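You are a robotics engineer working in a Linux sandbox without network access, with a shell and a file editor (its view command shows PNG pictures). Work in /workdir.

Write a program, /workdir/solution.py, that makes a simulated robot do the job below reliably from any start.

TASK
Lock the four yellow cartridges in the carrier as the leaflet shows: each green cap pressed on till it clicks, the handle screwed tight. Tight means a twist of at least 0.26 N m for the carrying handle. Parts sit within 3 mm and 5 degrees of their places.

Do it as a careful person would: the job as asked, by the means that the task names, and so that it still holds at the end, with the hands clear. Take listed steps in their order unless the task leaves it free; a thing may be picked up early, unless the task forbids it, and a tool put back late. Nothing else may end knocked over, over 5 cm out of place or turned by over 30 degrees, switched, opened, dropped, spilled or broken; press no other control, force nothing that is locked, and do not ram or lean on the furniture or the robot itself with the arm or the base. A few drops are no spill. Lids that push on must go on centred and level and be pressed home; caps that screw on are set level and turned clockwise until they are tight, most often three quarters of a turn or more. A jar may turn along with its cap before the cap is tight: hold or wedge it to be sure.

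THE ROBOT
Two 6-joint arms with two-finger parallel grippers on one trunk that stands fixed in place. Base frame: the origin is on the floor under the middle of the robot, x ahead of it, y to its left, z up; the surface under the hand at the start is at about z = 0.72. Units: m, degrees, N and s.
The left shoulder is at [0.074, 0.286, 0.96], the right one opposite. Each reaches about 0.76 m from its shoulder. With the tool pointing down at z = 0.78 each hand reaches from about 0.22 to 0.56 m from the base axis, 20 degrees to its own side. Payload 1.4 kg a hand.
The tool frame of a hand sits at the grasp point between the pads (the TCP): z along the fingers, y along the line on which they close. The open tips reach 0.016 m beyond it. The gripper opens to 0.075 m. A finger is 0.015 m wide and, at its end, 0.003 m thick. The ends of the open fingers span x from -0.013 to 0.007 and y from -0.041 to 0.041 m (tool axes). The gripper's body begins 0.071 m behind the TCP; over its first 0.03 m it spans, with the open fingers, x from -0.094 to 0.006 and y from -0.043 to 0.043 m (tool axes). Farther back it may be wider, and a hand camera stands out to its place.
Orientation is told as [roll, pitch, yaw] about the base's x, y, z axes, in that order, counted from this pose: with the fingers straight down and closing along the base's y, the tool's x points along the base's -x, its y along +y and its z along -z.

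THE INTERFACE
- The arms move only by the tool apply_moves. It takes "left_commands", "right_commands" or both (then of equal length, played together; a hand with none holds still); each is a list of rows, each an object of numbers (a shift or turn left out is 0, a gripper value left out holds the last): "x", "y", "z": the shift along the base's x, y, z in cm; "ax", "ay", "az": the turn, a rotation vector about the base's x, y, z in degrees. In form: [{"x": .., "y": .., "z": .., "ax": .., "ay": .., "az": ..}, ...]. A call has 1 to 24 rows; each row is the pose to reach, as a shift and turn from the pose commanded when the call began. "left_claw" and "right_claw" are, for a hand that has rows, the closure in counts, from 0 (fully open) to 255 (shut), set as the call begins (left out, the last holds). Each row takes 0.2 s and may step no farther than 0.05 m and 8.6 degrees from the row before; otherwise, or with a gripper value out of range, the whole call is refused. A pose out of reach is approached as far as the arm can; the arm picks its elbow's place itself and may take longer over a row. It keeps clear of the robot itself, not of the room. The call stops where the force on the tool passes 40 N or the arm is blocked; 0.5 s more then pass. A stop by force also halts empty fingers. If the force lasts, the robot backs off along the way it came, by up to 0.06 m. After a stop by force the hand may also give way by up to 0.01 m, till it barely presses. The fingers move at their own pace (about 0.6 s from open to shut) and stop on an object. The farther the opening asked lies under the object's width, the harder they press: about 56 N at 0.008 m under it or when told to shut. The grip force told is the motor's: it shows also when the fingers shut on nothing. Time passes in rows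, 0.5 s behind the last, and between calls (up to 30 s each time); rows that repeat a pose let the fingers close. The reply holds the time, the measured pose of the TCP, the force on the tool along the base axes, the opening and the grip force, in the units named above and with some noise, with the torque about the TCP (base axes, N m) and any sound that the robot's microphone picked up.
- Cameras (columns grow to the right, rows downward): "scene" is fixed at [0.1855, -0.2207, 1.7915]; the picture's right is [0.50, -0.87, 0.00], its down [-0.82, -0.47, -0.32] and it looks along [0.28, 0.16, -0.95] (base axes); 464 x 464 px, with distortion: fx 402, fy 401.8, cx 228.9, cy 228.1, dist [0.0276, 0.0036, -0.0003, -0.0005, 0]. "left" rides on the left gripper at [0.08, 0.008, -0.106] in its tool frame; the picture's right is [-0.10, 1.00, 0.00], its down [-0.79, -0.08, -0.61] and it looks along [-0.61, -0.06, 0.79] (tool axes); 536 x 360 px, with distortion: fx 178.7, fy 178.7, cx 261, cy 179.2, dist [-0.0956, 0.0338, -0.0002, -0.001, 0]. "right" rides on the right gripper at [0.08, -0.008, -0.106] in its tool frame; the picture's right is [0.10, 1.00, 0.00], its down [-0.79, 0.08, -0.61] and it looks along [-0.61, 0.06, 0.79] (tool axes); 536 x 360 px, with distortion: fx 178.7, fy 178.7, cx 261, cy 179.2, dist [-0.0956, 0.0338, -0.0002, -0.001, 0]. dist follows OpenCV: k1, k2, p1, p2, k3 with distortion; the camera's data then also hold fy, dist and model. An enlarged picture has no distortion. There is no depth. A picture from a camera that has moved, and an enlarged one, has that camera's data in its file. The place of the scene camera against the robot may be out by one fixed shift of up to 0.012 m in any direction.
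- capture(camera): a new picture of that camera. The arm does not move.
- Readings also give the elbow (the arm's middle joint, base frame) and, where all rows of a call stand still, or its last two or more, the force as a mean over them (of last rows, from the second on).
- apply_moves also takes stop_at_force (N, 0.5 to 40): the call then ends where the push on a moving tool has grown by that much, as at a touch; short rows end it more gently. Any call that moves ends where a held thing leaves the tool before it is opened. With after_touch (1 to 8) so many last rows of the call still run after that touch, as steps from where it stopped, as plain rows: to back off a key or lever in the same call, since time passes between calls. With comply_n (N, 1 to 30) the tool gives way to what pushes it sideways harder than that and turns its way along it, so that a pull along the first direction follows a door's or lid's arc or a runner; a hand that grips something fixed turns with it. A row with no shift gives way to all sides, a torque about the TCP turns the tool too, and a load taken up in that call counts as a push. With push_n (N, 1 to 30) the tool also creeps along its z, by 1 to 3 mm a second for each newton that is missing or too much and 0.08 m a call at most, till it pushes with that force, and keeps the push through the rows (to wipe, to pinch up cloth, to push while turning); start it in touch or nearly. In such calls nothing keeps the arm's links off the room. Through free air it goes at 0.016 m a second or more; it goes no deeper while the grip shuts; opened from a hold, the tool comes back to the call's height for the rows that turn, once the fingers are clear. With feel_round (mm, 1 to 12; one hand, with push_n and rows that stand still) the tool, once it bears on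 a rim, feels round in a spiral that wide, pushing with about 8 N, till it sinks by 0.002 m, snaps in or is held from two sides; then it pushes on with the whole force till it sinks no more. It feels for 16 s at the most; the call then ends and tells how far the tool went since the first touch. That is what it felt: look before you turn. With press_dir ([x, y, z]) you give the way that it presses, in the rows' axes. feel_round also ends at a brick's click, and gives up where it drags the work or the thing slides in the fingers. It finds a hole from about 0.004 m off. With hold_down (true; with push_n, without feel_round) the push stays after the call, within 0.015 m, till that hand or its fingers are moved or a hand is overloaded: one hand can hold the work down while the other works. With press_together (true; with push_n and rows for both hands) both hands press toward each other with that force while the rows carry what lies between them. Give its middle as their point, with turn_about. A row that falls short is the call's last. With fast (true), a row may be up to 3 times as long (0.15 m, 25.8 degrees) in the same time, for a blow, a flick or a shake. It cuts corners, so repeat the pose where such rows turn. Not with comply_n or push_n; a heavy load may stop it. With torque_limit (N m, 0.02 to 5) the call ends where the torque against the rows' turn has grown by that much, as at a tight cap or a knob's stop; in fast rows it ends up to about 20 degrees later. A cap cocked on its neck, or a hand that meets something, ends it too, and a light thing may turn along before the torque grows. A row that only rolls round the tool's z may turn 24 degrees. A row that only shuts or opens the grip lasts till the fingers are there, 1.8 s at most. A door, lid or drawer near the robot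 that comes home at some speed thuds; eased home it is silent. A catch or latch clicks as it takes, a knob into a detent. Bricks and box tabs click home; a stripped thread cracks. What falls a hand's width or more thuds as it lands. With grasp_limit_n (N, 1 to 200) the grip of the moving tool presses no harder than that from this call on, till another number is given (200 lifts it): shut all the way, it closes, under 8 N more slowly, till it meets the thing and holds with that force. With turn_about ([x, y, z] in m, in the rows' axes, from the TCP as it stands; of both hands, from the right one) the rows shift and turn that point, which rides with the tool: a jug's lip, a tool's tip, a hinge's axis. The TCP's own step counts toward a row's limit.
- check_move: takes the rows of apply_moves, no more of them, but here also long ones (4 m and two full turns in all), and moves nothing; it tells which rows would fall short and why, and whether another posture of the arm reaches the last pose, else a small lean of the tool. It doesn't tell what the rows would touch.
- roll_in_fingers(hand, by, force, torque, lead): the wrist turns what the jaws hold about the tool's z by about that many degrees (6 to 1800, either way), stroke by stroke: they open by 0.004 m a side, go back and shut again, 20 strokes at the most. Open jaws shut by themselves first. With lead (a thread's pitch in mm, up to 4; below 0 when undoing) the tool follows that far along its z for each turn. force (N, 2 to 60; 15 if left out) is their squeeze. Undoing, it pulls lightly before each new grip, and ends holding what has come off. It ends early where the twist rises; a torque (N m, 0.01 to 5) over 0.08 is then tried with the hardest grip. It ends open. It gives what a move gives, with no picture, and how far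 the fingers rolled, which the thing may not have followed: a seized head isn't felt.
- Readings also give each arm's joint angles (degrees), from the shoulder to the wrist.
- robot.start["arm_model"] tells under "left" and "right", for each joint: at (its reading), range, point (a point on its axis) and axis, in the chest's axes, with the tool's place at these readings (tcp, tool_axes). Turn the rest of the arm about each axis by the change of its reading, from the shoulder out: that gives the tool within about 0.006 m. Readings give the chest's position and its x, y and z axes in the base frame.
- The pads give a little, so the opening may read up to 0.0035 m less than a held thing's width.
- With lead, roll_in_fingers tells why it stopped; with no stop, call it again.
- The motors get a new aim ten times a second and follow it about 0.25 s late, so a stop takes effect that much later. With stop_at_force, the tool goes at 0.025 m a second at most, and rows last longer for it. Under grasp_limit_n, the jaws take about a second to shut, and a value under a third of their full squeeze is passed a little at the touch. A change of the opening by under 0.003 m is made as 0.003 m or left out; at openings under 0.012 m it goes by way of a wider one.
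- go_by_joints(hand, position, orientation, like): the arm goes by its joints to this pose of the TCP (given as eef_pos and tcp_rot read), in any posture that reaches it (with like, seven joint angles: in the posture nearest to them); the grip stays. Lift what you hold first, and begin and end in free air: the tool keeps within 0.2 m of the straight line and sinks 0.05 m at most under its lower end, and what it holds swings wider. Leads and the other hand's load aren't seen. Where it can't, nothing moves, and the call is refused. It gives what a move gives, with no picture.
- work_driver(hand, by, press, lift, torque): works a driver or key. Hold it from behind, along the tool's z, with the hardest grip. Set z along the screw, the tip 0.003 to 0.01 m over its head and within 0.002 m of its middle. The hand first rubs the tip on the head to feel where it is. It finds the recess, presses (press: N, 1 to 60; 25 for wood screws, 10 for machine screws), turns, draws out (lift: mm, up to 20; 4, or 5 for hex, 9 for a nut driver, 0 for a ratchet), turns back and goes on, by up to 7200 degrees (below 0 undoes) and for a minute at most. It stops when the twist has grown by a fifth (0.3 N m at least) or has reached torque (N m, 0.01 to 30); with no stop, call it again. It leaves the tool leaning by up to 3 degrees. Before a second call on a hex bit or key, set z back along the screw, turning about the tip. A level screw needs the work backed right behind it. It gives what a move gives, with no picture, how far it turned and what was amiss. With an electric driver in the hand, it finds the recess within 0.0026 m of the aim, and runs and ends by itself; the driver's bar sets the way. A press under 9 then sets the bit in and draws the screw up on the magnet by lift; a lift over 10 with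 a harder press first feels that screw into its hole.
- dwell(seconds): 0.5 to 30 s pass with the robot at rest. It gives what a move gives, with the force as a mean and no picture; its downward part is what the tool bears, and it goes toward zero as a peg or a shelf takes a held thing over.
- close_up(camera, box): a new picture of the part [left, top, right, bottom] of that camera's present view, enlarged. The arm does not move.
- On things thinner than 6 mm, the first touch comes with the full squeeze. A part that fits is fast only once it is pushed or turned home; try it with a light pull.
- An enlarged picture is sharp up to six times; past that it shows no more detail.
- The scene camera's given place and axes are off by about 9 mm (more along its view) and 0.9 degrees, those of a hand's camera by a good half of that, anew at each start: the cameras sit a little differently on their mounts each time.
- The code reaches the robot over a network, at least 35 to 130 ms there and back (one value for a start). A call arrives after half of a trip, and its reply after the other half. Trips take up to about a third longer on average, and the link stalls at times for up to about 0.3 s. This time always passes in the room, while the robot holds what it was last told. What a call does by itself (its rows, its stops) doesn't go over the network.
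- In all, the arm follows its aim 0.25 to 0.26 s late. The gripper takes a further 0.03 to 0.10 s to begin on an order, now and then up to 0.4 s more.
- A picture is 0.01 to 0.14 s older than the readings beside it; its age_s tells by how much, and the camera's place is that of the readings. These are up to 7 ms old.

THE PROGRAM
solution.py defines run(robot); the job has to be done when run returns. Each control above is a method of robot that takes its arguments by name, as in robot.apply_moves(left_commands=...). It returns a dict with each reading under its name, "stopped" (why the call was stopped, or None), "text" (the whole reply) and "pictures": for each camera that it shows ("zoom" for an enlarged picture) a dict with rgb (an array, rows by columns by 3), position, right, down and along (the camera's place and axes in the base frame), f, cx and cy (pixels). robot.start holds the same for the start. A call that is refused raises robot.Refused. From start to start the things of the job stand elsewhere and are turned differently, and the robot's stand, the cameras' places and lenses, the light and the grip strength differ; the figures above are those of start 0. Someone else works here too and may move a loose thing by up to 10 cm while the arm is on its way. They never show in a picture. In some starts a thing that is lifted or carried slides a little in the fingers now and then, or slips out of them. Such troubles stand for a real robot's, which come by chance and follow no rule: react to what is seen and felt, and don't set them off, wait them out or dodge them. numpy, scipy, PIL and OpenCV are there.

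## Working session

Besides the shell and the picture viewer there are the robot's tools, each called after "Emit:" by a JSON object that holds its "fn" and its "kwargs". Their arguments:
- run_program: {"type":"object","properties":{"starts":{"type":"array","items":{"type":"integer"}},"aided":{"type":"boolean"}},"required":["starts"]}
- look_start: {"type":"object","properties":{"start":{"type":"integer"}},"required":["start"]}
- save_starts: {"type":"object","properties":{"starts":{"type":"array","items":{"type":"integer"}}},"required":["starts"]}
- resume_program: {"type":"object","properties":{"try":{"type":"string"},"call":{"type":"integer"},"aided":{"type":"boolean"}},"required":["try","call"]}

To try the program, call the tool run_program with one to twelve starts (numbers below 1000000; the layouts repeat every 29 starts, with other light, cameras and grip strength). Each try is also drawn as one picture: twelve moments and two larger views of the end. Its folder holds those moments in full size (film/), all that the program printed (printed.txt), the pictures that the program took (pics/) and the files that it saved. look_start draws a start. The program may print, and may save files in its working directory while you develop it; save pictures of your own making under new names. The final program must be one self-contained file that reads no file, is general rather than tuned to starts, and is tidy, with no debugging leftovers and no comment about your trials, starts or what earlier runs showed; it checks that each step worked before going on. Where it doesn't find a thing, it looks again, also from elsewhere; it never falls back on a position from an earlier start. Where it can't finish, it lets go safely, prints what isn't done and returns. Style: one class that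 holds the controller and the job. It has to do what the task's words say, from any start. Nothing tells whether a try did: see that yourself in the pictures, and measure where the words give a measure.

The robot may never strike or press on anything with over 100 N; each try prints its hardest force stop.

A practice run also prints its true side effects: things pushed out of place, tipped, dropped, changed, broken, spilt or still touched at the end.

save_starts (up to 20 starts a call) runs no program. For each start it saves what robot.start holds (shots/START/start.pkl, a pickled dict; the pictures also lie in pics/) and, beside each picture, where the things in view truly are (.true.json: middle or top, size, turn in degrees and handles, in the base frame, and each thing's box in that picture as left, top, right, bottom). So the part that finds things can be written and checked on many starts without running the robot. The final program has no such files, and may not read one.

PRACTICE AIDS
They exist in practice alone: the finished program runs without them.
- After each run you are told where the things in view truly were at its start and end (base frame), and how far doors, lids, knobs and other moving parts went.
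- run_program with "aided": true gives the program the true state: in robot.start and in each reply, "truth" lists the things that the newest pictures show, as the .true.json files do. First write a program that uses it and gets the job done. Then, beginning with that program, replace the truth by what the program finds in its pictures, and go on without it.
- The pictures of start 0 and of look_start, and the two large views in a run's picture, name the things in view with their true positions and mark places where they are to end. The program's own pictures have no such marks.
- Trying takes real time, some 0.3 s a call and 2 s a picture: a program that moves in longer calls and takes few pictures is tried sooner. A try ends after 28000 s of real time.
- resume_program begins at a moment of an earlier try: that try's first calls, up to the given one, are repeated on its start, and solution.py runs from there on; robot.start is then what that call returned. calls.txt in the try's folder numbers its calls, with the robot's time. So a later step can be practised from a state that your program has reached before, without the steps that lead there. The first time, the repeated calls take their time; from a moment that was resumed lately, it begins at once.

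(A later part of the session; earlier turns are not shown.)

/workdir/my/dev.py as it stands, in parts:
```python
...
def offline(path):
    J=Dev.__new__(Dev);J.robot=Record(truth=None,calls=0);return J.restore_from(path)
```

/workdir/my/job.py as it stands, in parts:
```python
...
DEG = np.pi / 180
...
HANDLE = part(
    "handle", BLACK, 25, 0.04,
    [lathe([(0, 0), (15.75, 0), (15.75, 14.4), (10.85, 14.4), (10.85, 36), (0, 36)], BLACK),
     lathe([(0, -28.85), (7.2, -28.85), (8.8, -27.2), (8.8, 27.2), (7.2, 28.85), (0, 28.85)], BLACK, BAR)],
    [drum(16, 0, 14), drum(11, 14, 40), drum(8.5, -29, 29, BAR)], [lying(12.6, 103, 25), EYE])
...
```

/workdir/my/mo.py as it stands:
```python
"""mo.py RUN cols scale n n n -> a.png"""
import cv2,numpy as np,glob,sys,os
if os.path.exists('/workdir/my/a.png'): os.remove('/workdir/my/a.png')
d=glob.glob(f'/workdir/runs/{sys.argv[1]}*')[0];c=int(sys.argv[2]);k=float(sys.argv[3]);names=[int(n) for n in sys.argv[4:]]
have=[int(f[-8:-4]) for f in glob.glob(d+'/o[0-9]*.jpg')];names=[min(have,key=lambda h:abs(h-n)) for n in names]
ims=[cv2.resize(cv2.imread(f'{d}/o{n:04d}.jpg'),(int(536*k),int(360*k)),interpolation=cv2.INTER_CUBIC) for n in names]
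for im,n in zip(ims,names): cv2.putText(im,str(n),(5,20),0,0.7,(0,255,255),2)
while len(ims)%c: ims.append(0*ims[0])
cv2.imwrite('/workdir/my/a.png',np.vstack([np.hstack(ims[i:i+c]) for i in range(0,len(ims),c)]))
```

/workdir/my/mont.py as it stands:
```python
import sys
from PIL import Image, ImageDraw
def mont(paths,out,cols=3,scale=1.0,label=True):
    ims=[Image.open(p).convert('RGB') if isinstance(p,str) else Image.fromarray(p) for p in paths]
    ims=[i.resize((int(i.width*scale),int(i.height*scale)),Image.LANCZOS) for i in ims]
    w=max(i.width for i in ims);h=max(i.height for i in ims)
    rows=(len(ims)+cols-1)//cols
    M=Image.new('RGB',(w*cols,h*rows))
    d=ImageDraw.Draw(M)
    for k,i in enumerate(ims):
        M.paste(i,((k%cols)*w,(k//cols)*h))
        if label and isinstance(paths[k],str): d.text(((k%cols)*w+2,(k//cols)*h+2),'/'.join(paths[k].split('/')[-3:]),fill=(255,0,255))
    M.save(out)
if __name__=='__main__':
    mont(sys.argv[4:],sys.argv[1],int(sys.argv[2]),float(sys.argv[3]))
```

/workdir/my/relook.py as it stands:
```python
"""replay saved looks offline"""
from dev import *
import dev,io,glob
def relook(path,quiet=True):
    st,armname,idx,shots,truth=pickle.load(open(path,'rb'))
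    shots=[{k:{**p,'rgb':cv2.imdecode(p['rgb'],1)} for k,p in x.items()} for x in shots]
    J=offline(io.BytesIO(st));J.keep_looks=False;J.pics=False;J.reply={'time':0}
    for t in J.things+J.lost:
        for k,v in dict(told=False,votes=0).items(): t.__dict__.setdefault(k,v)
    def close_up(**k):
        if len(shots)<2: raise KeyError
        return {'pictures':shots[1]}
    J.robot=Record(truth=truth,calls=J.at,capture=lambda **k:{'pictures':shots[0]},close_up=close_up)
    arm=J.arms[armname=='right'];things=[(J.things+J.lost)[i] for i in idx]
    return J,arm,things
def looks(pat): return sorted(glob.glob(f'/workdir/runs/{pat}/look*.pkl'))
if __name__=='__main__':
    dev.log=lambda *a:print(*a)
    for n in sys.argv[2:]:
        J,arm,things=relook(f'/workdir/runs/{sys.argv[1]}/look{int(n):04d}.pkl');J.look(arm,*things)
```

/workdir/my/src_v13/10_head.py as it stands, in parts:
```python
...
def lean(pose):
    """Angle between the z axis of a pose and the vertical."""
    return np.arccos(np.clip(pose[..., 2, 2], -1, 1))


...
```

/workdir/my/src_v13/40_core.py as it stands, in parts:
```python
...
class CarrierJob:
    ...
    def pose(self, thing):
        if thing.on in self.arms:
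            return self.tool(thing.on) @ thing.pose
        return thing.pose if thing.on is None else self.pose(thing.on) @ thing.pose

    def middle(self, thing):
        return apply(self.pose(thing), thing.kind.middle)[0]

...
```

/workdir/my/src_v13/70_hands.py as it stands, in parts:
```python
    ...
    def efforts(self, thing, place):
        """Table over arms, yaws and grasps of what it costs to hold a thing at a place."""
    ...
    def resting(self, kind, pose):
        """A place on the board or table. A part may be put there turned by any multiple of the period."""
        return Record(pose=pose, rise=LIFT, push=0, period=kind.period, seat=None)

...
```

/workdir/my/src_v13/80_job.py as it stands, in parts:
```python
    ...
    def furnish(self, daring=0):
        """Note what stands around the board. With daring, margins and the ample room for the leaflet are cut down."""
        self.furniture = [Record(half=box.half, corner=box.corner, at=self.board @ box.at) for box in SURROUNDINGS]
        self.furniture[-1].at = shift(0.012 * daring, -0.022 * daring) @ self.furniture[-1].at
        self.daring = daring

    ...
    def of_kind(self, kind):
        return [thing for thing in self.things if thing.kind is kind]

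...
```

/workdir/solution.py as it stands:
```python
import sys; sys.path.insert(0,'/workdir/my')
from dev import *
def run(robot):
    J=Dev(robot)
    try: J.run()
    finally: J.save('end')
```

```bash
cd /workdir/my; cp final_048.py ../solution.py; grep -n -i -E "handle|SURVEY|SETBACK|saved" ../runs/049_start25/log.txt | cut -c1-260 | head -70; ls ../runs/049_start25 | grep -v -E "^o|^look" | head -50
```

```text
4:  #26 t42 rivals handle ['m0.39 f803 ax[-0.5 -0.8]', 'm0.32 f844 ax[-0.5  0.8]', 'm0.69 f1364 ax[1.  0.2]', 'm0.45 f737 ax[-0.3 -0.9]', 'm0.38 f977 ax[ 0.6 -0.7]', 'm0.40 f545 ax[0. 0.]', 'm0.38 f435 ax[0. 0.]', 'm0.39 f696 ax[ 1.  -0.2]', 'm0.38 f748 ax[-0.
5:SURVEY []
6:saved at0026 cpu 13
26:saved at0074 cpu 20
45:saved at0116 cpu 25
71:saved at0163 cpu 31
91:saved at0199 cpu 37
110:saved at0239 cpu 41
127:saved at0270 cpu 49
144:saved at0302 cpu 55
161:saved at0333 cpu 59
178:saved at0366 cpu 64
179:#372 t497 SETBACK no handle can be seen and grasped
180:  #373 t497 rivals handle ['m0.26 f160 ax[-0.6 -0.7]', 'm0.34 f84 ax[-0.3  0.9]', 'm0.71 f262 ax[1. 0.]', 'm0.30 f145 ax[-0.8  0.5]', 'm0.34 f183 ax[ 1.  -0.2]', 'm0.41 f80 ax[0. 0.]', 'm0.29 f127 ax[0. 0.]', 'm0.34 f72 ax[ 1.  -0.2]', 'm0.45 f223 ax[0.8 0
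183:#388 t541 SETBACK no handle can be seen and grasped
184:  #389 t541 rivals handle ['m0.24 f165 ax[-0.6 -0.7]', 'm0.33 f82 ax[-0.3  0.9]', 'm0.58 f269 ax[ 1.  -0.2]', 'm0.32 f149 ax[-0.8  0.5]', 'm0.39 f159 ax[ 0.3 -0.9]', 'm0.38 f94 ax[0. 0.]', 'm0.29 f137 ax[0. 0.]', 'm0.47 f243 ax[0.8 0.5]', 'm0.37 f92 ax[ 1.
187:#404 t584 SETBACK no handle can be seen and grasped
188:  #405 t584 rivals handle ['m0.22 f146 ax[-0.7 -0.6]', 'm0.29 f120 ax[-0.3  0.9]', 'm0.70 f262 ax[ 1.  -0.2]', 'm0.30 f146 ax[-0.8  0.5]', 'm0.46 f191 ax[ 1.  -0.2]', 'm0.41 f71 ax[0. 0.]', 'm0.31 f129 ax[0. 0.]', 'm0.36 f184 ax[0.8 0.5]', 'm0.35 f148 ax[ 
191:#420 t625 SETBACK no handle can be seen and grasped
192:  #421 t625 rivals handle ['m0.23 f163 ax[-0.6 -0.7]', 'm0.29 f118 ax[-0.3  0.9]', 'm0.67 f260 ax[ 1.  -0.2]', 'm0.31 f141 ax[-0.8  0.5]', 'm0.50 f253 ax[0.8 0.5]', 'm0.40 f78 ax[0. 0.]', 'm0.28 f128 ax[0. 0.]', 'm0.43 f212 ax[0.8 0.5]', 'm0.35 f86 ax[ 1. 
195:  #425 t628 RECONSIDERED handle 0.38->0.68 err[ 1.3 -2.2 -1.3] true[159.    2.  -20.5] tilt 133.6/133 yaw 90.0
196:  #425 t628 rivals handle ['m0.74 f9851 ax[ 0.7 -0. ]', 'm0.27 f4241 ax[-0.8  0.5]', 'm0.47 f6958 ax[ 1.  -0.2]', 'm0.31 f2065 ax[0. 0.]', 'm0.23 f3551 ax[0. 0.]', 'm0.37 f2563 ax[ 1.  -0.2]', 'm0.30 f3558 ax[ 0.3 -0.9]', 'm0.26 f3094 ax[0. 0.]', 'm0.26 f3
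197:#436 t669 SETBACK no handle can be seen and grasped
198:  #437 t669 rivals handle ['m0.23 f159 ax[-0.7 -0.6]', 'm0.35 f81 ax[-0.3  0.9]', 'm0.70 f272 ax[1.  0.2]', 'm0.57 f264 ax[0.8 0.5]', 'm0.70 f273 ax[1.  0.2]', 'm0.43 f85 ax[0. 0.]', 'm0.27 f136 ax[0. 0.]', 'm0.47 f234 ax[0.8 0.5]', 'm0.43 f85 ax[ 1.  -0.2
201:#453 t714 SETBACK no handle can be seen and grasped
202:  #454 t714 rivals handle ['m0.19 f220 ax[ 0.5 -0.8]', 'm0.22 f233 ax[0.5 0.8]', 'm0.17 f258 ax[-0.8  0.5]', 'm0.31 f256 ax[0.8 0.5]', 'm0.26 f237 ax[0.6 0.7]', 'm0.24 f262 ax[0. 0.]', 'm0.29 f214 ax[0. 0.]']
203:  #454 t714 rivals handle ['m0.33 f235 ax[0.9 0.3]', 'm0.13 f265 ax[-0.8  0.5]', 'm0.18 f289 ax[-0.2 -1. ]', 'm0.31 f254 ax[0.8 0.5]', 'm0.26 f225 ax[0.6 0.7]', 'm0.24 f268 ax[0. 0.]', 'm0.32 f210 ax[0. 0.]']
204:  #454 t714 rivals handle ['m0.17 f329 ax[0.9 0.3]', 'm0.15 f313 ax[-0.8  0.5]', 'm0.10 f320 ax[-0.2 -1. ]', 'm0.18 f327 ax[0.8 0.5]', 'm0.16 f299 ax[-0.6  0.7]', 'm0.24 f198 ax[0. 0.]', 'm0.27 f206 ax[0. 0.]']
205:  #454 t714 rivals handle ['m0.09 f307 ax[ 0. -1.]', 'm0.15 f278 ax[-0.9  0.3]', 'm0.13 f312 ax[0.9 0.3]', 'm0.25 f149 ax[0.8 0.5]', 'm0.30 f115 ax[0.6 0.7]', 'm0.29 f162 ax[0. 0.]', 'm0.24 f195 ax[0. 0.]']
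206:  #454 t714 rivals handle ['m0.24 f246 ax[0.8 0.5]', 'm0.14 f250 ax[-1.  0.]', 'm0.18 f327 ax[0.8 0.5]', 'm0.16 f299 ax[-0.6  0.7]', 'm0.21 f336 ax[0. 0.]', 'm0.16 f315 ax[0. 0.]']
207:  #454 t714 rivals handle ['m0.14 f168 ax[-1.   0.2]', 'm0.20 f127 ax[0.5 0.8]', 'm0.31 f246 ax[0.8 0.5]', 'm0.21 f237 ax[0.6 0.7]', 'm0.32 f196 ax[0. 0.]', 'm0.29 f266 ax[0. 0.]']
208:  #454 t714 rivals handle ['m0.00 f-25 ax[0. 0.]', 'm0.56 f3 ax[ 1.  -0.2]', 'm0.00 f-6 ax[ 0.8 -0.5]', 'm0.00 f-25 ax[0. 0.]', 'm0.00 f-9 ax[0. 0.]', 'm0.64 f10 ax[0.8 0.5]', 'm0.42 f5 ax[0.6 0.7]', 'm0.00 f-29 ax[0. 0.]', 'm0.00 f-26 ax[0. 0.]', 'm0.67 f
211:  #459 t723 RECONSIDERED handle 0.19->0.60 err[-2.3  1.1  3.8] true[159.    2.  -20.5] tilt 131.4/133 yaw 90.0
212:  #459 t723 rivals handle ['m0.74 f8852 ax[0.7 0.1]', 'm0.38 f5916 ax[ 1.  -0.2]', 'm0.31 f4552 ax[ 0.3 -0.9]', 'm0.31 f2269 ax[0. 0.]', 'm0.23 f3422 ax[0. 0.]', 'm0.38 f3815 ax[ 1.  -0.2]', 'm0.63 f8704 ax[0.8 0.5]', 'm0.26 f2816 ax[0. 0.]', 'm0.22 f3144 
213:#470 t762 SETBACK no handle can be seen and grasped
214:  #471 t762 rivals handle ['m0.22 f147 ax[-0.7 -0.6]', 'm0.30 f119 ax[-0.3  0.9]', 'm0.68 f268 ax[ 1.  -0.2]', 'm0.54 f261 ax[0.8 0.5]', 'm0.27 f146 ax[-0.8  0.5]', 'm0.40 f82 ax[0. 0.]', 'm0.31 f133 ax[0. 0.]', 'm0.43 f199 ax[0.8 0.5]', 'm0.37 f76 ax[ 1. 
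217:#486 t805 SETBACK no handle can be seen and grasped
218:  #487 t805 rivals handle ['m0.25 f156 ax[-0.6 -0.7]', 'm0.35 f70 ax[-0.3  0.9]', 'm0.70 f242 ax[ 1.  -0.2]', 'm0.63 f236 ax[0.8 0.5]', 'm0.39 f149 ax[ 0.3 -0.9]', 'm0.40 f83 ax[0. 0.]', 'm0.22 f125 ax[0. 0.]', 'm0.50 f204 ax[0.8 0.5]', 'm0.37 f85 ax[ 1.  
221:#502 t845 SETBACK no handle can be seen and grasped
222:saved end cpu 331
at0026.pkl
at0074.pkl
at0116.pkl
at0163.pkl
at0199.pkl
at0239.pkl
at0270.pkl
at0302.pkl
at0333.pkl
at0366.pkl
calls.txt
end.pkl
ends0244.pkl
ends0248.pkl
ends0274.pkl
ends0279.pkl
ends0306.pkl
ends0309.pkl
ends0338.pkl
ends0341.pkl
film
film.png
log.pkl
log.txt
pics
printed.txt
solution.py
```

```bash
cd /workdir/my; cat src/60_move*; cat t_rim.py
```

```text
    # ------------------------------------------------------------ keeping clear

    def obstacles(self, skip=()):
        blocks = self.body + self.furniture + [box for thing in self.lost for box in thing.zone]
        for thing in self.things:
            if thing not in skip and thing.on not in self.arms:
                pose = self.pose(thing)
                blocks += [Record(half=box.half, corner=box.corner, at=pose @ box.at) for box in thing.kind.blocks]
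        return blocks

    def clearance(self, arm, joints, blocks, opening=None, laden=False, other=None):
        """Least gap to the blocks, the other arm and the arm itself for each row of joint angles."""
        points, radii = self.balls(arm, joints, opening)
        beside, beside_radii = self.balls(self.other(arm), other)
        if laden and arm.held:
            skin = apply(self.true_links(arm, joints)[:, 6] @ arm.held.pose, arm.held.kind.skin)
            points, radii = np.concatenate([points, skin], 1), np.r_[radii, np.zeros(skin.shape[1])]
        few = np.flatnonzero((radii > 0.02) | (np.arange(len(radii)) % 4 == 0))
        gaps = cdist(points[:, few].reshape(-1, 3), beside[::2]) - beside_radii[::2]
        apart = (gaps.min(1).reshape(len(joints), -1) - radii[few]).min(1) - 0.03
        hand = few[few >= 12]
        gaps = norm(points[:, hand, None] - points[:, None, :4], axis=3).min(2) - radii[hand] - radii[0]
        least = np.minimum(np.minimum(apart, gaps.min(1)), 0.06)
        x, y, z = (np.ascontiguousarray(points[..., i]) for i in range(3))
        for box in blocks:
            low, high = (box.at[:3, 3] + way * (np.abs(box.at[:3, :3]) @ box.half + 0.09) for way in (-1, 1))
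            row, ball = np.nonzero((z < high[2]) & (x > low[0]) & (x < high[0]) & (y > low[1]) & (y < high[1]))
            if len(row):
                np.minimum.at(least, row, block_distance(box, apply(inv(box.at), points[row, ball])) - radii[ball])
        return least

    def trunk_gap(self, arm, joints, opening, push=0):
        """How much nearer to its trunk the robot would let a hand come; it goes by the pose that is commanded."""
        balls = np.vstack([balls for _, balls in arm_lumps(arm.side, opening)[3:]])
        joints = joints + weight_torques(joints, [(6, 0 * UP, push / 9.81)]) / JOINT_STIFFNESS
        points = apply(self.commands(arm, joints), balls[:, :3])
        return (block_distance(self.body[0], apply(inv(self.body[0].at), points)) - balls[:, 3]).min(-1) - 5 * MM

    def room(self, arm, joints):
        return joint_room(joints - arm.errors[OFFSETS])

    def route(self, arm, goal, margin):
        """Corners in joint space of a way to the goal that keeps a margin, except near its ends. None if none is found.

        Two random trees grow from the ends, in turn by shifts of the tool and toward poses between the ends.
        """
        blocks, ends = self.obstacles(), np.array([self.true_joints(arm), goal])
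        end_gaps, least_room = self.clearance(arm, ends, blocks, laden=True), min(0, self.room(arm, ends).min())

        def rays(starts, targets, longest=np.inf):
            """How far, as a share, each straight way is free."""
            lengths = norm((targets - starts) * JOINT_LEVERS, axis=1) + 1e-9
            count = int(min(lengths.max(), longest) / 0.014) + 2
            shares = np.minimum(1, longest / lengths)[:, None] * np.arange(count + 1) / count
            joints = (starts[:, None] + shares[:, 1:, None] * (targets - starts)[:, None]).reshape(-1, 6)
            away = norm((joints[:, None] - ends) * JOINT_LEVERS, axis=2)
            wanted = np.minimum((end_gaps - 2 * MM + 3 * margin * away).min(1), margin)
            fine = self.clearance(arm, joints, blocks, laden=True) > wanted
            fine &= self.room(arm, joints) > least_room - DEG
            return shares[np.arange(len(starts)), fine.reshape(len(starts), -1).cumprod(1).sum(1)]

        def shortened(way):
            corners = [0]
            while corners[-1] < len(way) - 1:
                here = corners[-1]
                later = np.arange(len(way) - 1, here, -1)
                free = rays(way[[here] * len(later)], way[later]) == 1
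                corners.append(later[(free | (later == here + 1)).argmax()])
            return way[corners]

        nodes, parents, trees, tried = ends, [None, None], np.array([0, 1]), set()
        for _ in range(25):
            ours, theirs = np.flatnonzero(trees == 0), np.flatnonzero(trees == 1)
            spans = cdist(nodes[ours] * JOINT_LEVERS, nodes[theirs] * JOINT_LEVERS)
            spans[[i in tried for i in ours]] += 0.3
            spans[:, [j in tried for j in theirs]] += 0.3
            pairs = np.unravel_index(np.argsort(spans, None)[:40:10], spans.shape)
            pairs = np.c_[ours[pairs[0]], theirs[pairs[1]]]
            tried.update(pairs.ravel())
            for way in pairs[rays(*nodes[pairs.T]) == 1].tolist():
                while parents[way[0]] is not None:
                    way.insert(0, parents[way[0]])
                while parents[way[-1]] is not None:
                    way.append(parents[way[-1]])
                return shortened(nodes[way])
            for tree, members in enumerate((ours, theirs)):
                stops = between(*self.true_links(arm, ends)[:, 6], self.random.uniform(0, 1, 12))
                stops = turn(Z, self.random.normal(0, 0.4, 12)) @ twist(self.random.normal(0, 0.15, (12, 6))) @ stops
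                stops[:, :3, 3] = self.random.uniform([0.2, -0.35, 0.85], [0.6, 0.35, 1.25], (12, 3))
                targets = self.solve(arm, stops)
                starts = members[cdist(targets * JOINT_LEVERS, nodes[members] * JOINT_LEVERS).argmin(1)]
                movers = np.r_[starts, starts[:4]]
                shifts = frame(self.random.normal([0, 0, 0.05], 0.05, (len(movers), 3)))
                targets = np.vstack([targets, self.solve(arm, shifts @ self.true_links(arm, nodes[movers])[:, 6])])
                starts = np.r_[starts, movers]
                steps = rays(nodes[starts], targets, 0.12)[:, None] * (targets - nodes[starts])
                grown = norm(steps * JOINT_LEVERS, axis=1) > 0.02
                nodes = np.vstack([nodes, (nodes[starts] + steps)[grown]])
                parents += list(starts[grown])
                trees = np.r_[trees, np.full(grown.sum(), tree)]
        return None

    # ------------------------------------------------------------ moving

    def loaded(self, arm, joints):
        """Joint angles to command so that the soft joints, under their load, come to these readings."""
        return joints - weight_torques(joints, [arm.load]) / JOINT_STIFFNESS

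    def command(self, arm, joints):
        joints = np.clip(self.loaded(arm, joints) + arm.lag, JOINT_LOW - JOINT_RESERVE, JOINT_HIGH + JOINT_RESERVE)
        return arm.shoulder @ link_poses(joints)[..., 6, :, :]

    def bear(self, arm, force, place=None):
        """From the next move on, carry a weight at a place in the tool frame; below zero, press down there."""
        arm.load = (6, arm.load[1] if place is None else place, force / 9.81)

    def commands(self, arm, joints):
        """Poses to command for true joint angles."""
        sag = arm.errors[SOFTNESS] * weight_torques(joints, LINK_MASSES + [arm.load])
        return self.command(arm, joints - arm.errors[OFFSETS] - sag)

    def send(self, arm, joints, **options):
        return self.play(arm, self.commands(arm, joints), **options)

    def play(self, arm, commands, touching=False, step=0.048, **options):
        """Move through commanded poses. A hand that touches something may be stopped; gives the reason."""
        poses, before = [], arm.aim
        for pose in commands:
            way = untwist(inv(before) @ pose)
            parts = int(max(norm(way[:3]) / (8.2 * DEG), norm(way[3:]) / step)) + 1
            poses += list(between(before, pose, np.arange(1, parts + 1) / parts))
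            before = pose
        for poses in np.array_split(np.array(poses), (len(poses) + 23) // 24):
            shifts = (poses[:, :3, 3] - arm.aim[:3, 3]) * 100
            turns = untwist(poses @ inv(arm.aim))[:, :3] / DEG
            rows = [dict(zip(("x", "y", "z", "ax", "ay", "az"), row)) for row in np.c_[shifts, turns].tolist()]
            self.read(self.robot.apply_moves(**{arm.name + "_commands": rows}, **options))
            stopped, barred = self.reply["stopped"], re.search(BARRED, self.reply["text"])
            if barred and not stopped:
                stopped, last = "kept off the robot's own body", poses[int(barred[1]) - 1]
                arm.aim = between(last, arm.aim, min(1, float(barred[2]) / (norm((last - arm.aim)[:3, 3]) + 1e-6)))
            else:
                arm.aim = arm.reading if stopped else poses[-1]
            self.check_hold(arm)
            if stopped and not touching:
                raise RuntimeError(f"the {arm.name} arm was {stopped}")
            if stopped:
                return stopped
        if not touching:
            arm.lag = (joints_for(inv(arm.shoulder) @ arm.aim) - self.loaded(arm, arm.joints)).clip(-MOST_LAG, MOST_LAG)
        return None

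    def check_hold(self, arm):
        if arm.held and arm.opening < 0.5 * arm.width:
            thing, arm.held = arm.held, None
            self.lose(thing)
            self.bear(arm, 0)
            raise RuntimeError(f"the {thing.kind.name} slipped out of the fingers")

    def fingers(self, arm, opening):
        closure = round(255 * (1 - np.clip(opening / FULL_OPENING, 0, 1)))
        self.read(self.robot.apply_moves(**{arm.name + "_commands": [{"x": 0.0}], arm.name + "_claw": closure}))

    def glide(self, arm, goal, step=0.015, **options):
        """Go straight to a true pose of the tool."""
        start = self.tool(arm)
        way = untwist(inv(start) @ goal)
        rows = int(max(norm(way[3:]), 0.25 * norm(way[:3])) / step) + 1
        tools = between(start, goal, np.arange(1, rows + 1) / rows)
        return self.send(arm, self.solve(arm, tools), step=1.5 * step, **options)

    def settle(self, arm, goal, way=UP, within=0.7 * MM, tries=4):
        """Work the tool against the joints' friction onto the line through a pose along a way."""
        for _ in range(tries):
            miss = goal[:3, 3] - self.tool(arm)[:3, 3]
            if norm(np.cross(miss, way)) < within and abs(miss @ way) < 3 * within:
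                break
            self.glide(arm, between(self.tool(arm), goal, 0.8))

    def travel(self, arm, goal):
        """Go to true joint angles on a free way, more slowly where it is narrow. False if there is none."""
        for margin in (0.022, 0.016, 0.01):
            corners = self.route(arm, goal, margin)
            if corners is not None:
                break
        else:
            return False
        line = np.vstack([np.linspace(a, b, int(norm((b - a) * JOINT_LEVERS) / 0.008) + 2)[1:]
                          for a, b in zip(corners, corners[1:])])
        line = np.vstack([corners[0], line])
        tools = self.true_links(arm, line)[:, 6]
        steps = untwist(inv(tools[:-1]) @ tools[1:])
        lengths = np.maximum(norm(steps[:, 3:], axis=1), 0.33 * norm(steps[:, :3], axis=1))
        from_end = np.minimum(np.cumsum(lengths), np.cumsum(lengths[::-1])[::-1])
        gaps = self.clearance(arm, line[1:], self.obstacles(), laden=True)
        pace = np.clip(np.minimum(0.008 + 0.8 * gaps, 0.012 + 0.7 * from_end), 0.008, 0.035 if arm.held else 0.045)
        clock = np.r_[0, np.cumsum(lengths / pace)]
        ticks = np.linspace(0, clock[-1], int(clock[-1]) + 2)[1:]
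        self.send(arm, np.column_stack([np.interp(ticks, clock, angles) for angles in line.T]))
        self.rebase(arm)
        return True

    def rebase(self, arm):
        """Reckon further commands from where a free arm has come to rest."""
        arm.lag = 0
        arm.aim = self.command(arm, arm.joints)

    def reach(self, arm, tool):
        return self.room(arm, self.solve(arm, tool)) > -3 * DEG and self.travel(arm, self.solve(arm, tool))

    def park(self, arm):
        way = PARKED - arm.joints
        return np.abs(way).max() < 4 * DEG or self.travel(arm, self.true_joints(arm) + way)

from relook import *
import json
dev.log=lambda *a:print(*a) if '-v' in sys.argv else None
R='/workdir/runs/044_start60'
def shot(n):
    p=glob.glob(f'{R}/pics/{n:03d}_*.png')[0];d=json.load(open(p[:-3]+'json'));d['rgb']=cv2.imread(p)[...,::-1].copy()
    return p[:-4].split('_')[-1],d
J=offline(R+'/at0026.pkl');J.reply={'time':0};t,=J.of_kind(HANDLE)
true=pickle.load(open(R+'/look0382.pkl','rb'))[4];J.robot.truth=true
K=offline(R+'/look0386.pkl' and io.BytesIO(pickle.load(open(R+'/look0386.pkl','rb'))[0]));tp=inv(K.carrier.pose)@K.of_kind(HANDLE)[0].pose
print('start',J.err(t),t.match);ims=[]
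for a in J.arms: a.mounts=a.mounts*9
for n in (36,41,46,50,53):
    name,d=shot(n);arm=J.arms[name=='right']
    J.robot.capture=lambda camera:{'pictures':{name:d}};J.robot.close_up=lambda **k:{'pictures':{'zoom':shot(n+1)[1]}}
    view=J.picture(arm);J.absorb(view,J.things);views=[view,*J.enlarge(arm,[t])]
    s=J.snapshot();f=J.best_fit(t,[J.carrier.pose@tp],views,2);J.restore(f.after);print(n,'true pose gives m%.2f f%.0f last %s'%(f.match,f.fill,t.match),J.err(t));ims.append(overlay(J,views[-1],things=[t]));J.restore(s)
    J.examine(t,views);print('   examined',t.match,J.err(t));ims.append(overlay(J,views[-1],things=[t]));ims.append(cv2.cvtColor((views[-1].like[...,BLACK]*255).astype(np.uint8),cv2.COLOR_GRAY2RGB))
ims=[cv2.resize(i,(402,270)) for i in ims]
cv2.imwrite('a.png',np.hstack([np.vstack(ims[i:i+3]) for i in range(0,len(ims),3)])[...,::-1])
```

```bash
cd /workdir/my; export OMP_NUM_THREADS=1; cat > t25.py <<'E'
from dev import *
for f in ('at0026','at0366','end'):
    J=offline(f'../runs/049_start25/{f}.pkl')
    hs=J.of_kind(HANDLE)
    if not hs: print(f,'lost');continue
    h=hs[0]
    print(f,'pose',J.middle(h)*1000,'tilt',lean(h.pose)/DEG,'axis',h.pose[:3,2]*100,'bar',h.pose[:3,0]*100,'told',h.told,'carrier',J.carrier.pose[:3,3]*1000)
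    for d in range(4):
        J.furnish(d)
        t=J.efforts(h,J.resting(HANDLE,J.pose(h)))+HANDLE.costs
        print(d,t.min(),np.isfinite(t).sum())
E
python3 t25.py; python3 mo.py 049_start25 3 1 424 425 426 427 2>&1 | tail -1; ls ../runs/049_start25/o04*
```

```text
at0026 pose [560.9  15.2 737.8] tilt 135.6132360721257 axis [ 69.9   0.5 -71.5] bar [ -0.9 100.   -0.2] told False carrier [400.6  14.3 734.5]
0 inf 0
1 inf 0
2 inf 0
3 inf 0
at0366 pose [560.6  15.8 738.1] tilt 133.94473989309486 axis [ 72.   -0.1 -69.4] bar [ -0.1 100.   -0.3] told True carrier [401.   14.5 735.1]
0 inf 0
1 inf 0
2 inf 0
3 inf 0
end lost
../runs/049_start25/o0405.jpg
../runs/049_start25/o0406.jpg
../runs/049_start25/o0421.jpg
../runs/049_start25/o0422.jpg
../runs/049_start25/o0437.jpg
../runs/049_start25/o0438.jpg
../runs/049_start25/o0454.jpg
../runs/049_start25/o0455.jpg
../runs/049_start25/o0471.jpg
../runs/049_start25/o0472.jpg
../runs/049_start25/o0487.jpg
../runs/049_start25/o0488.jpg
```

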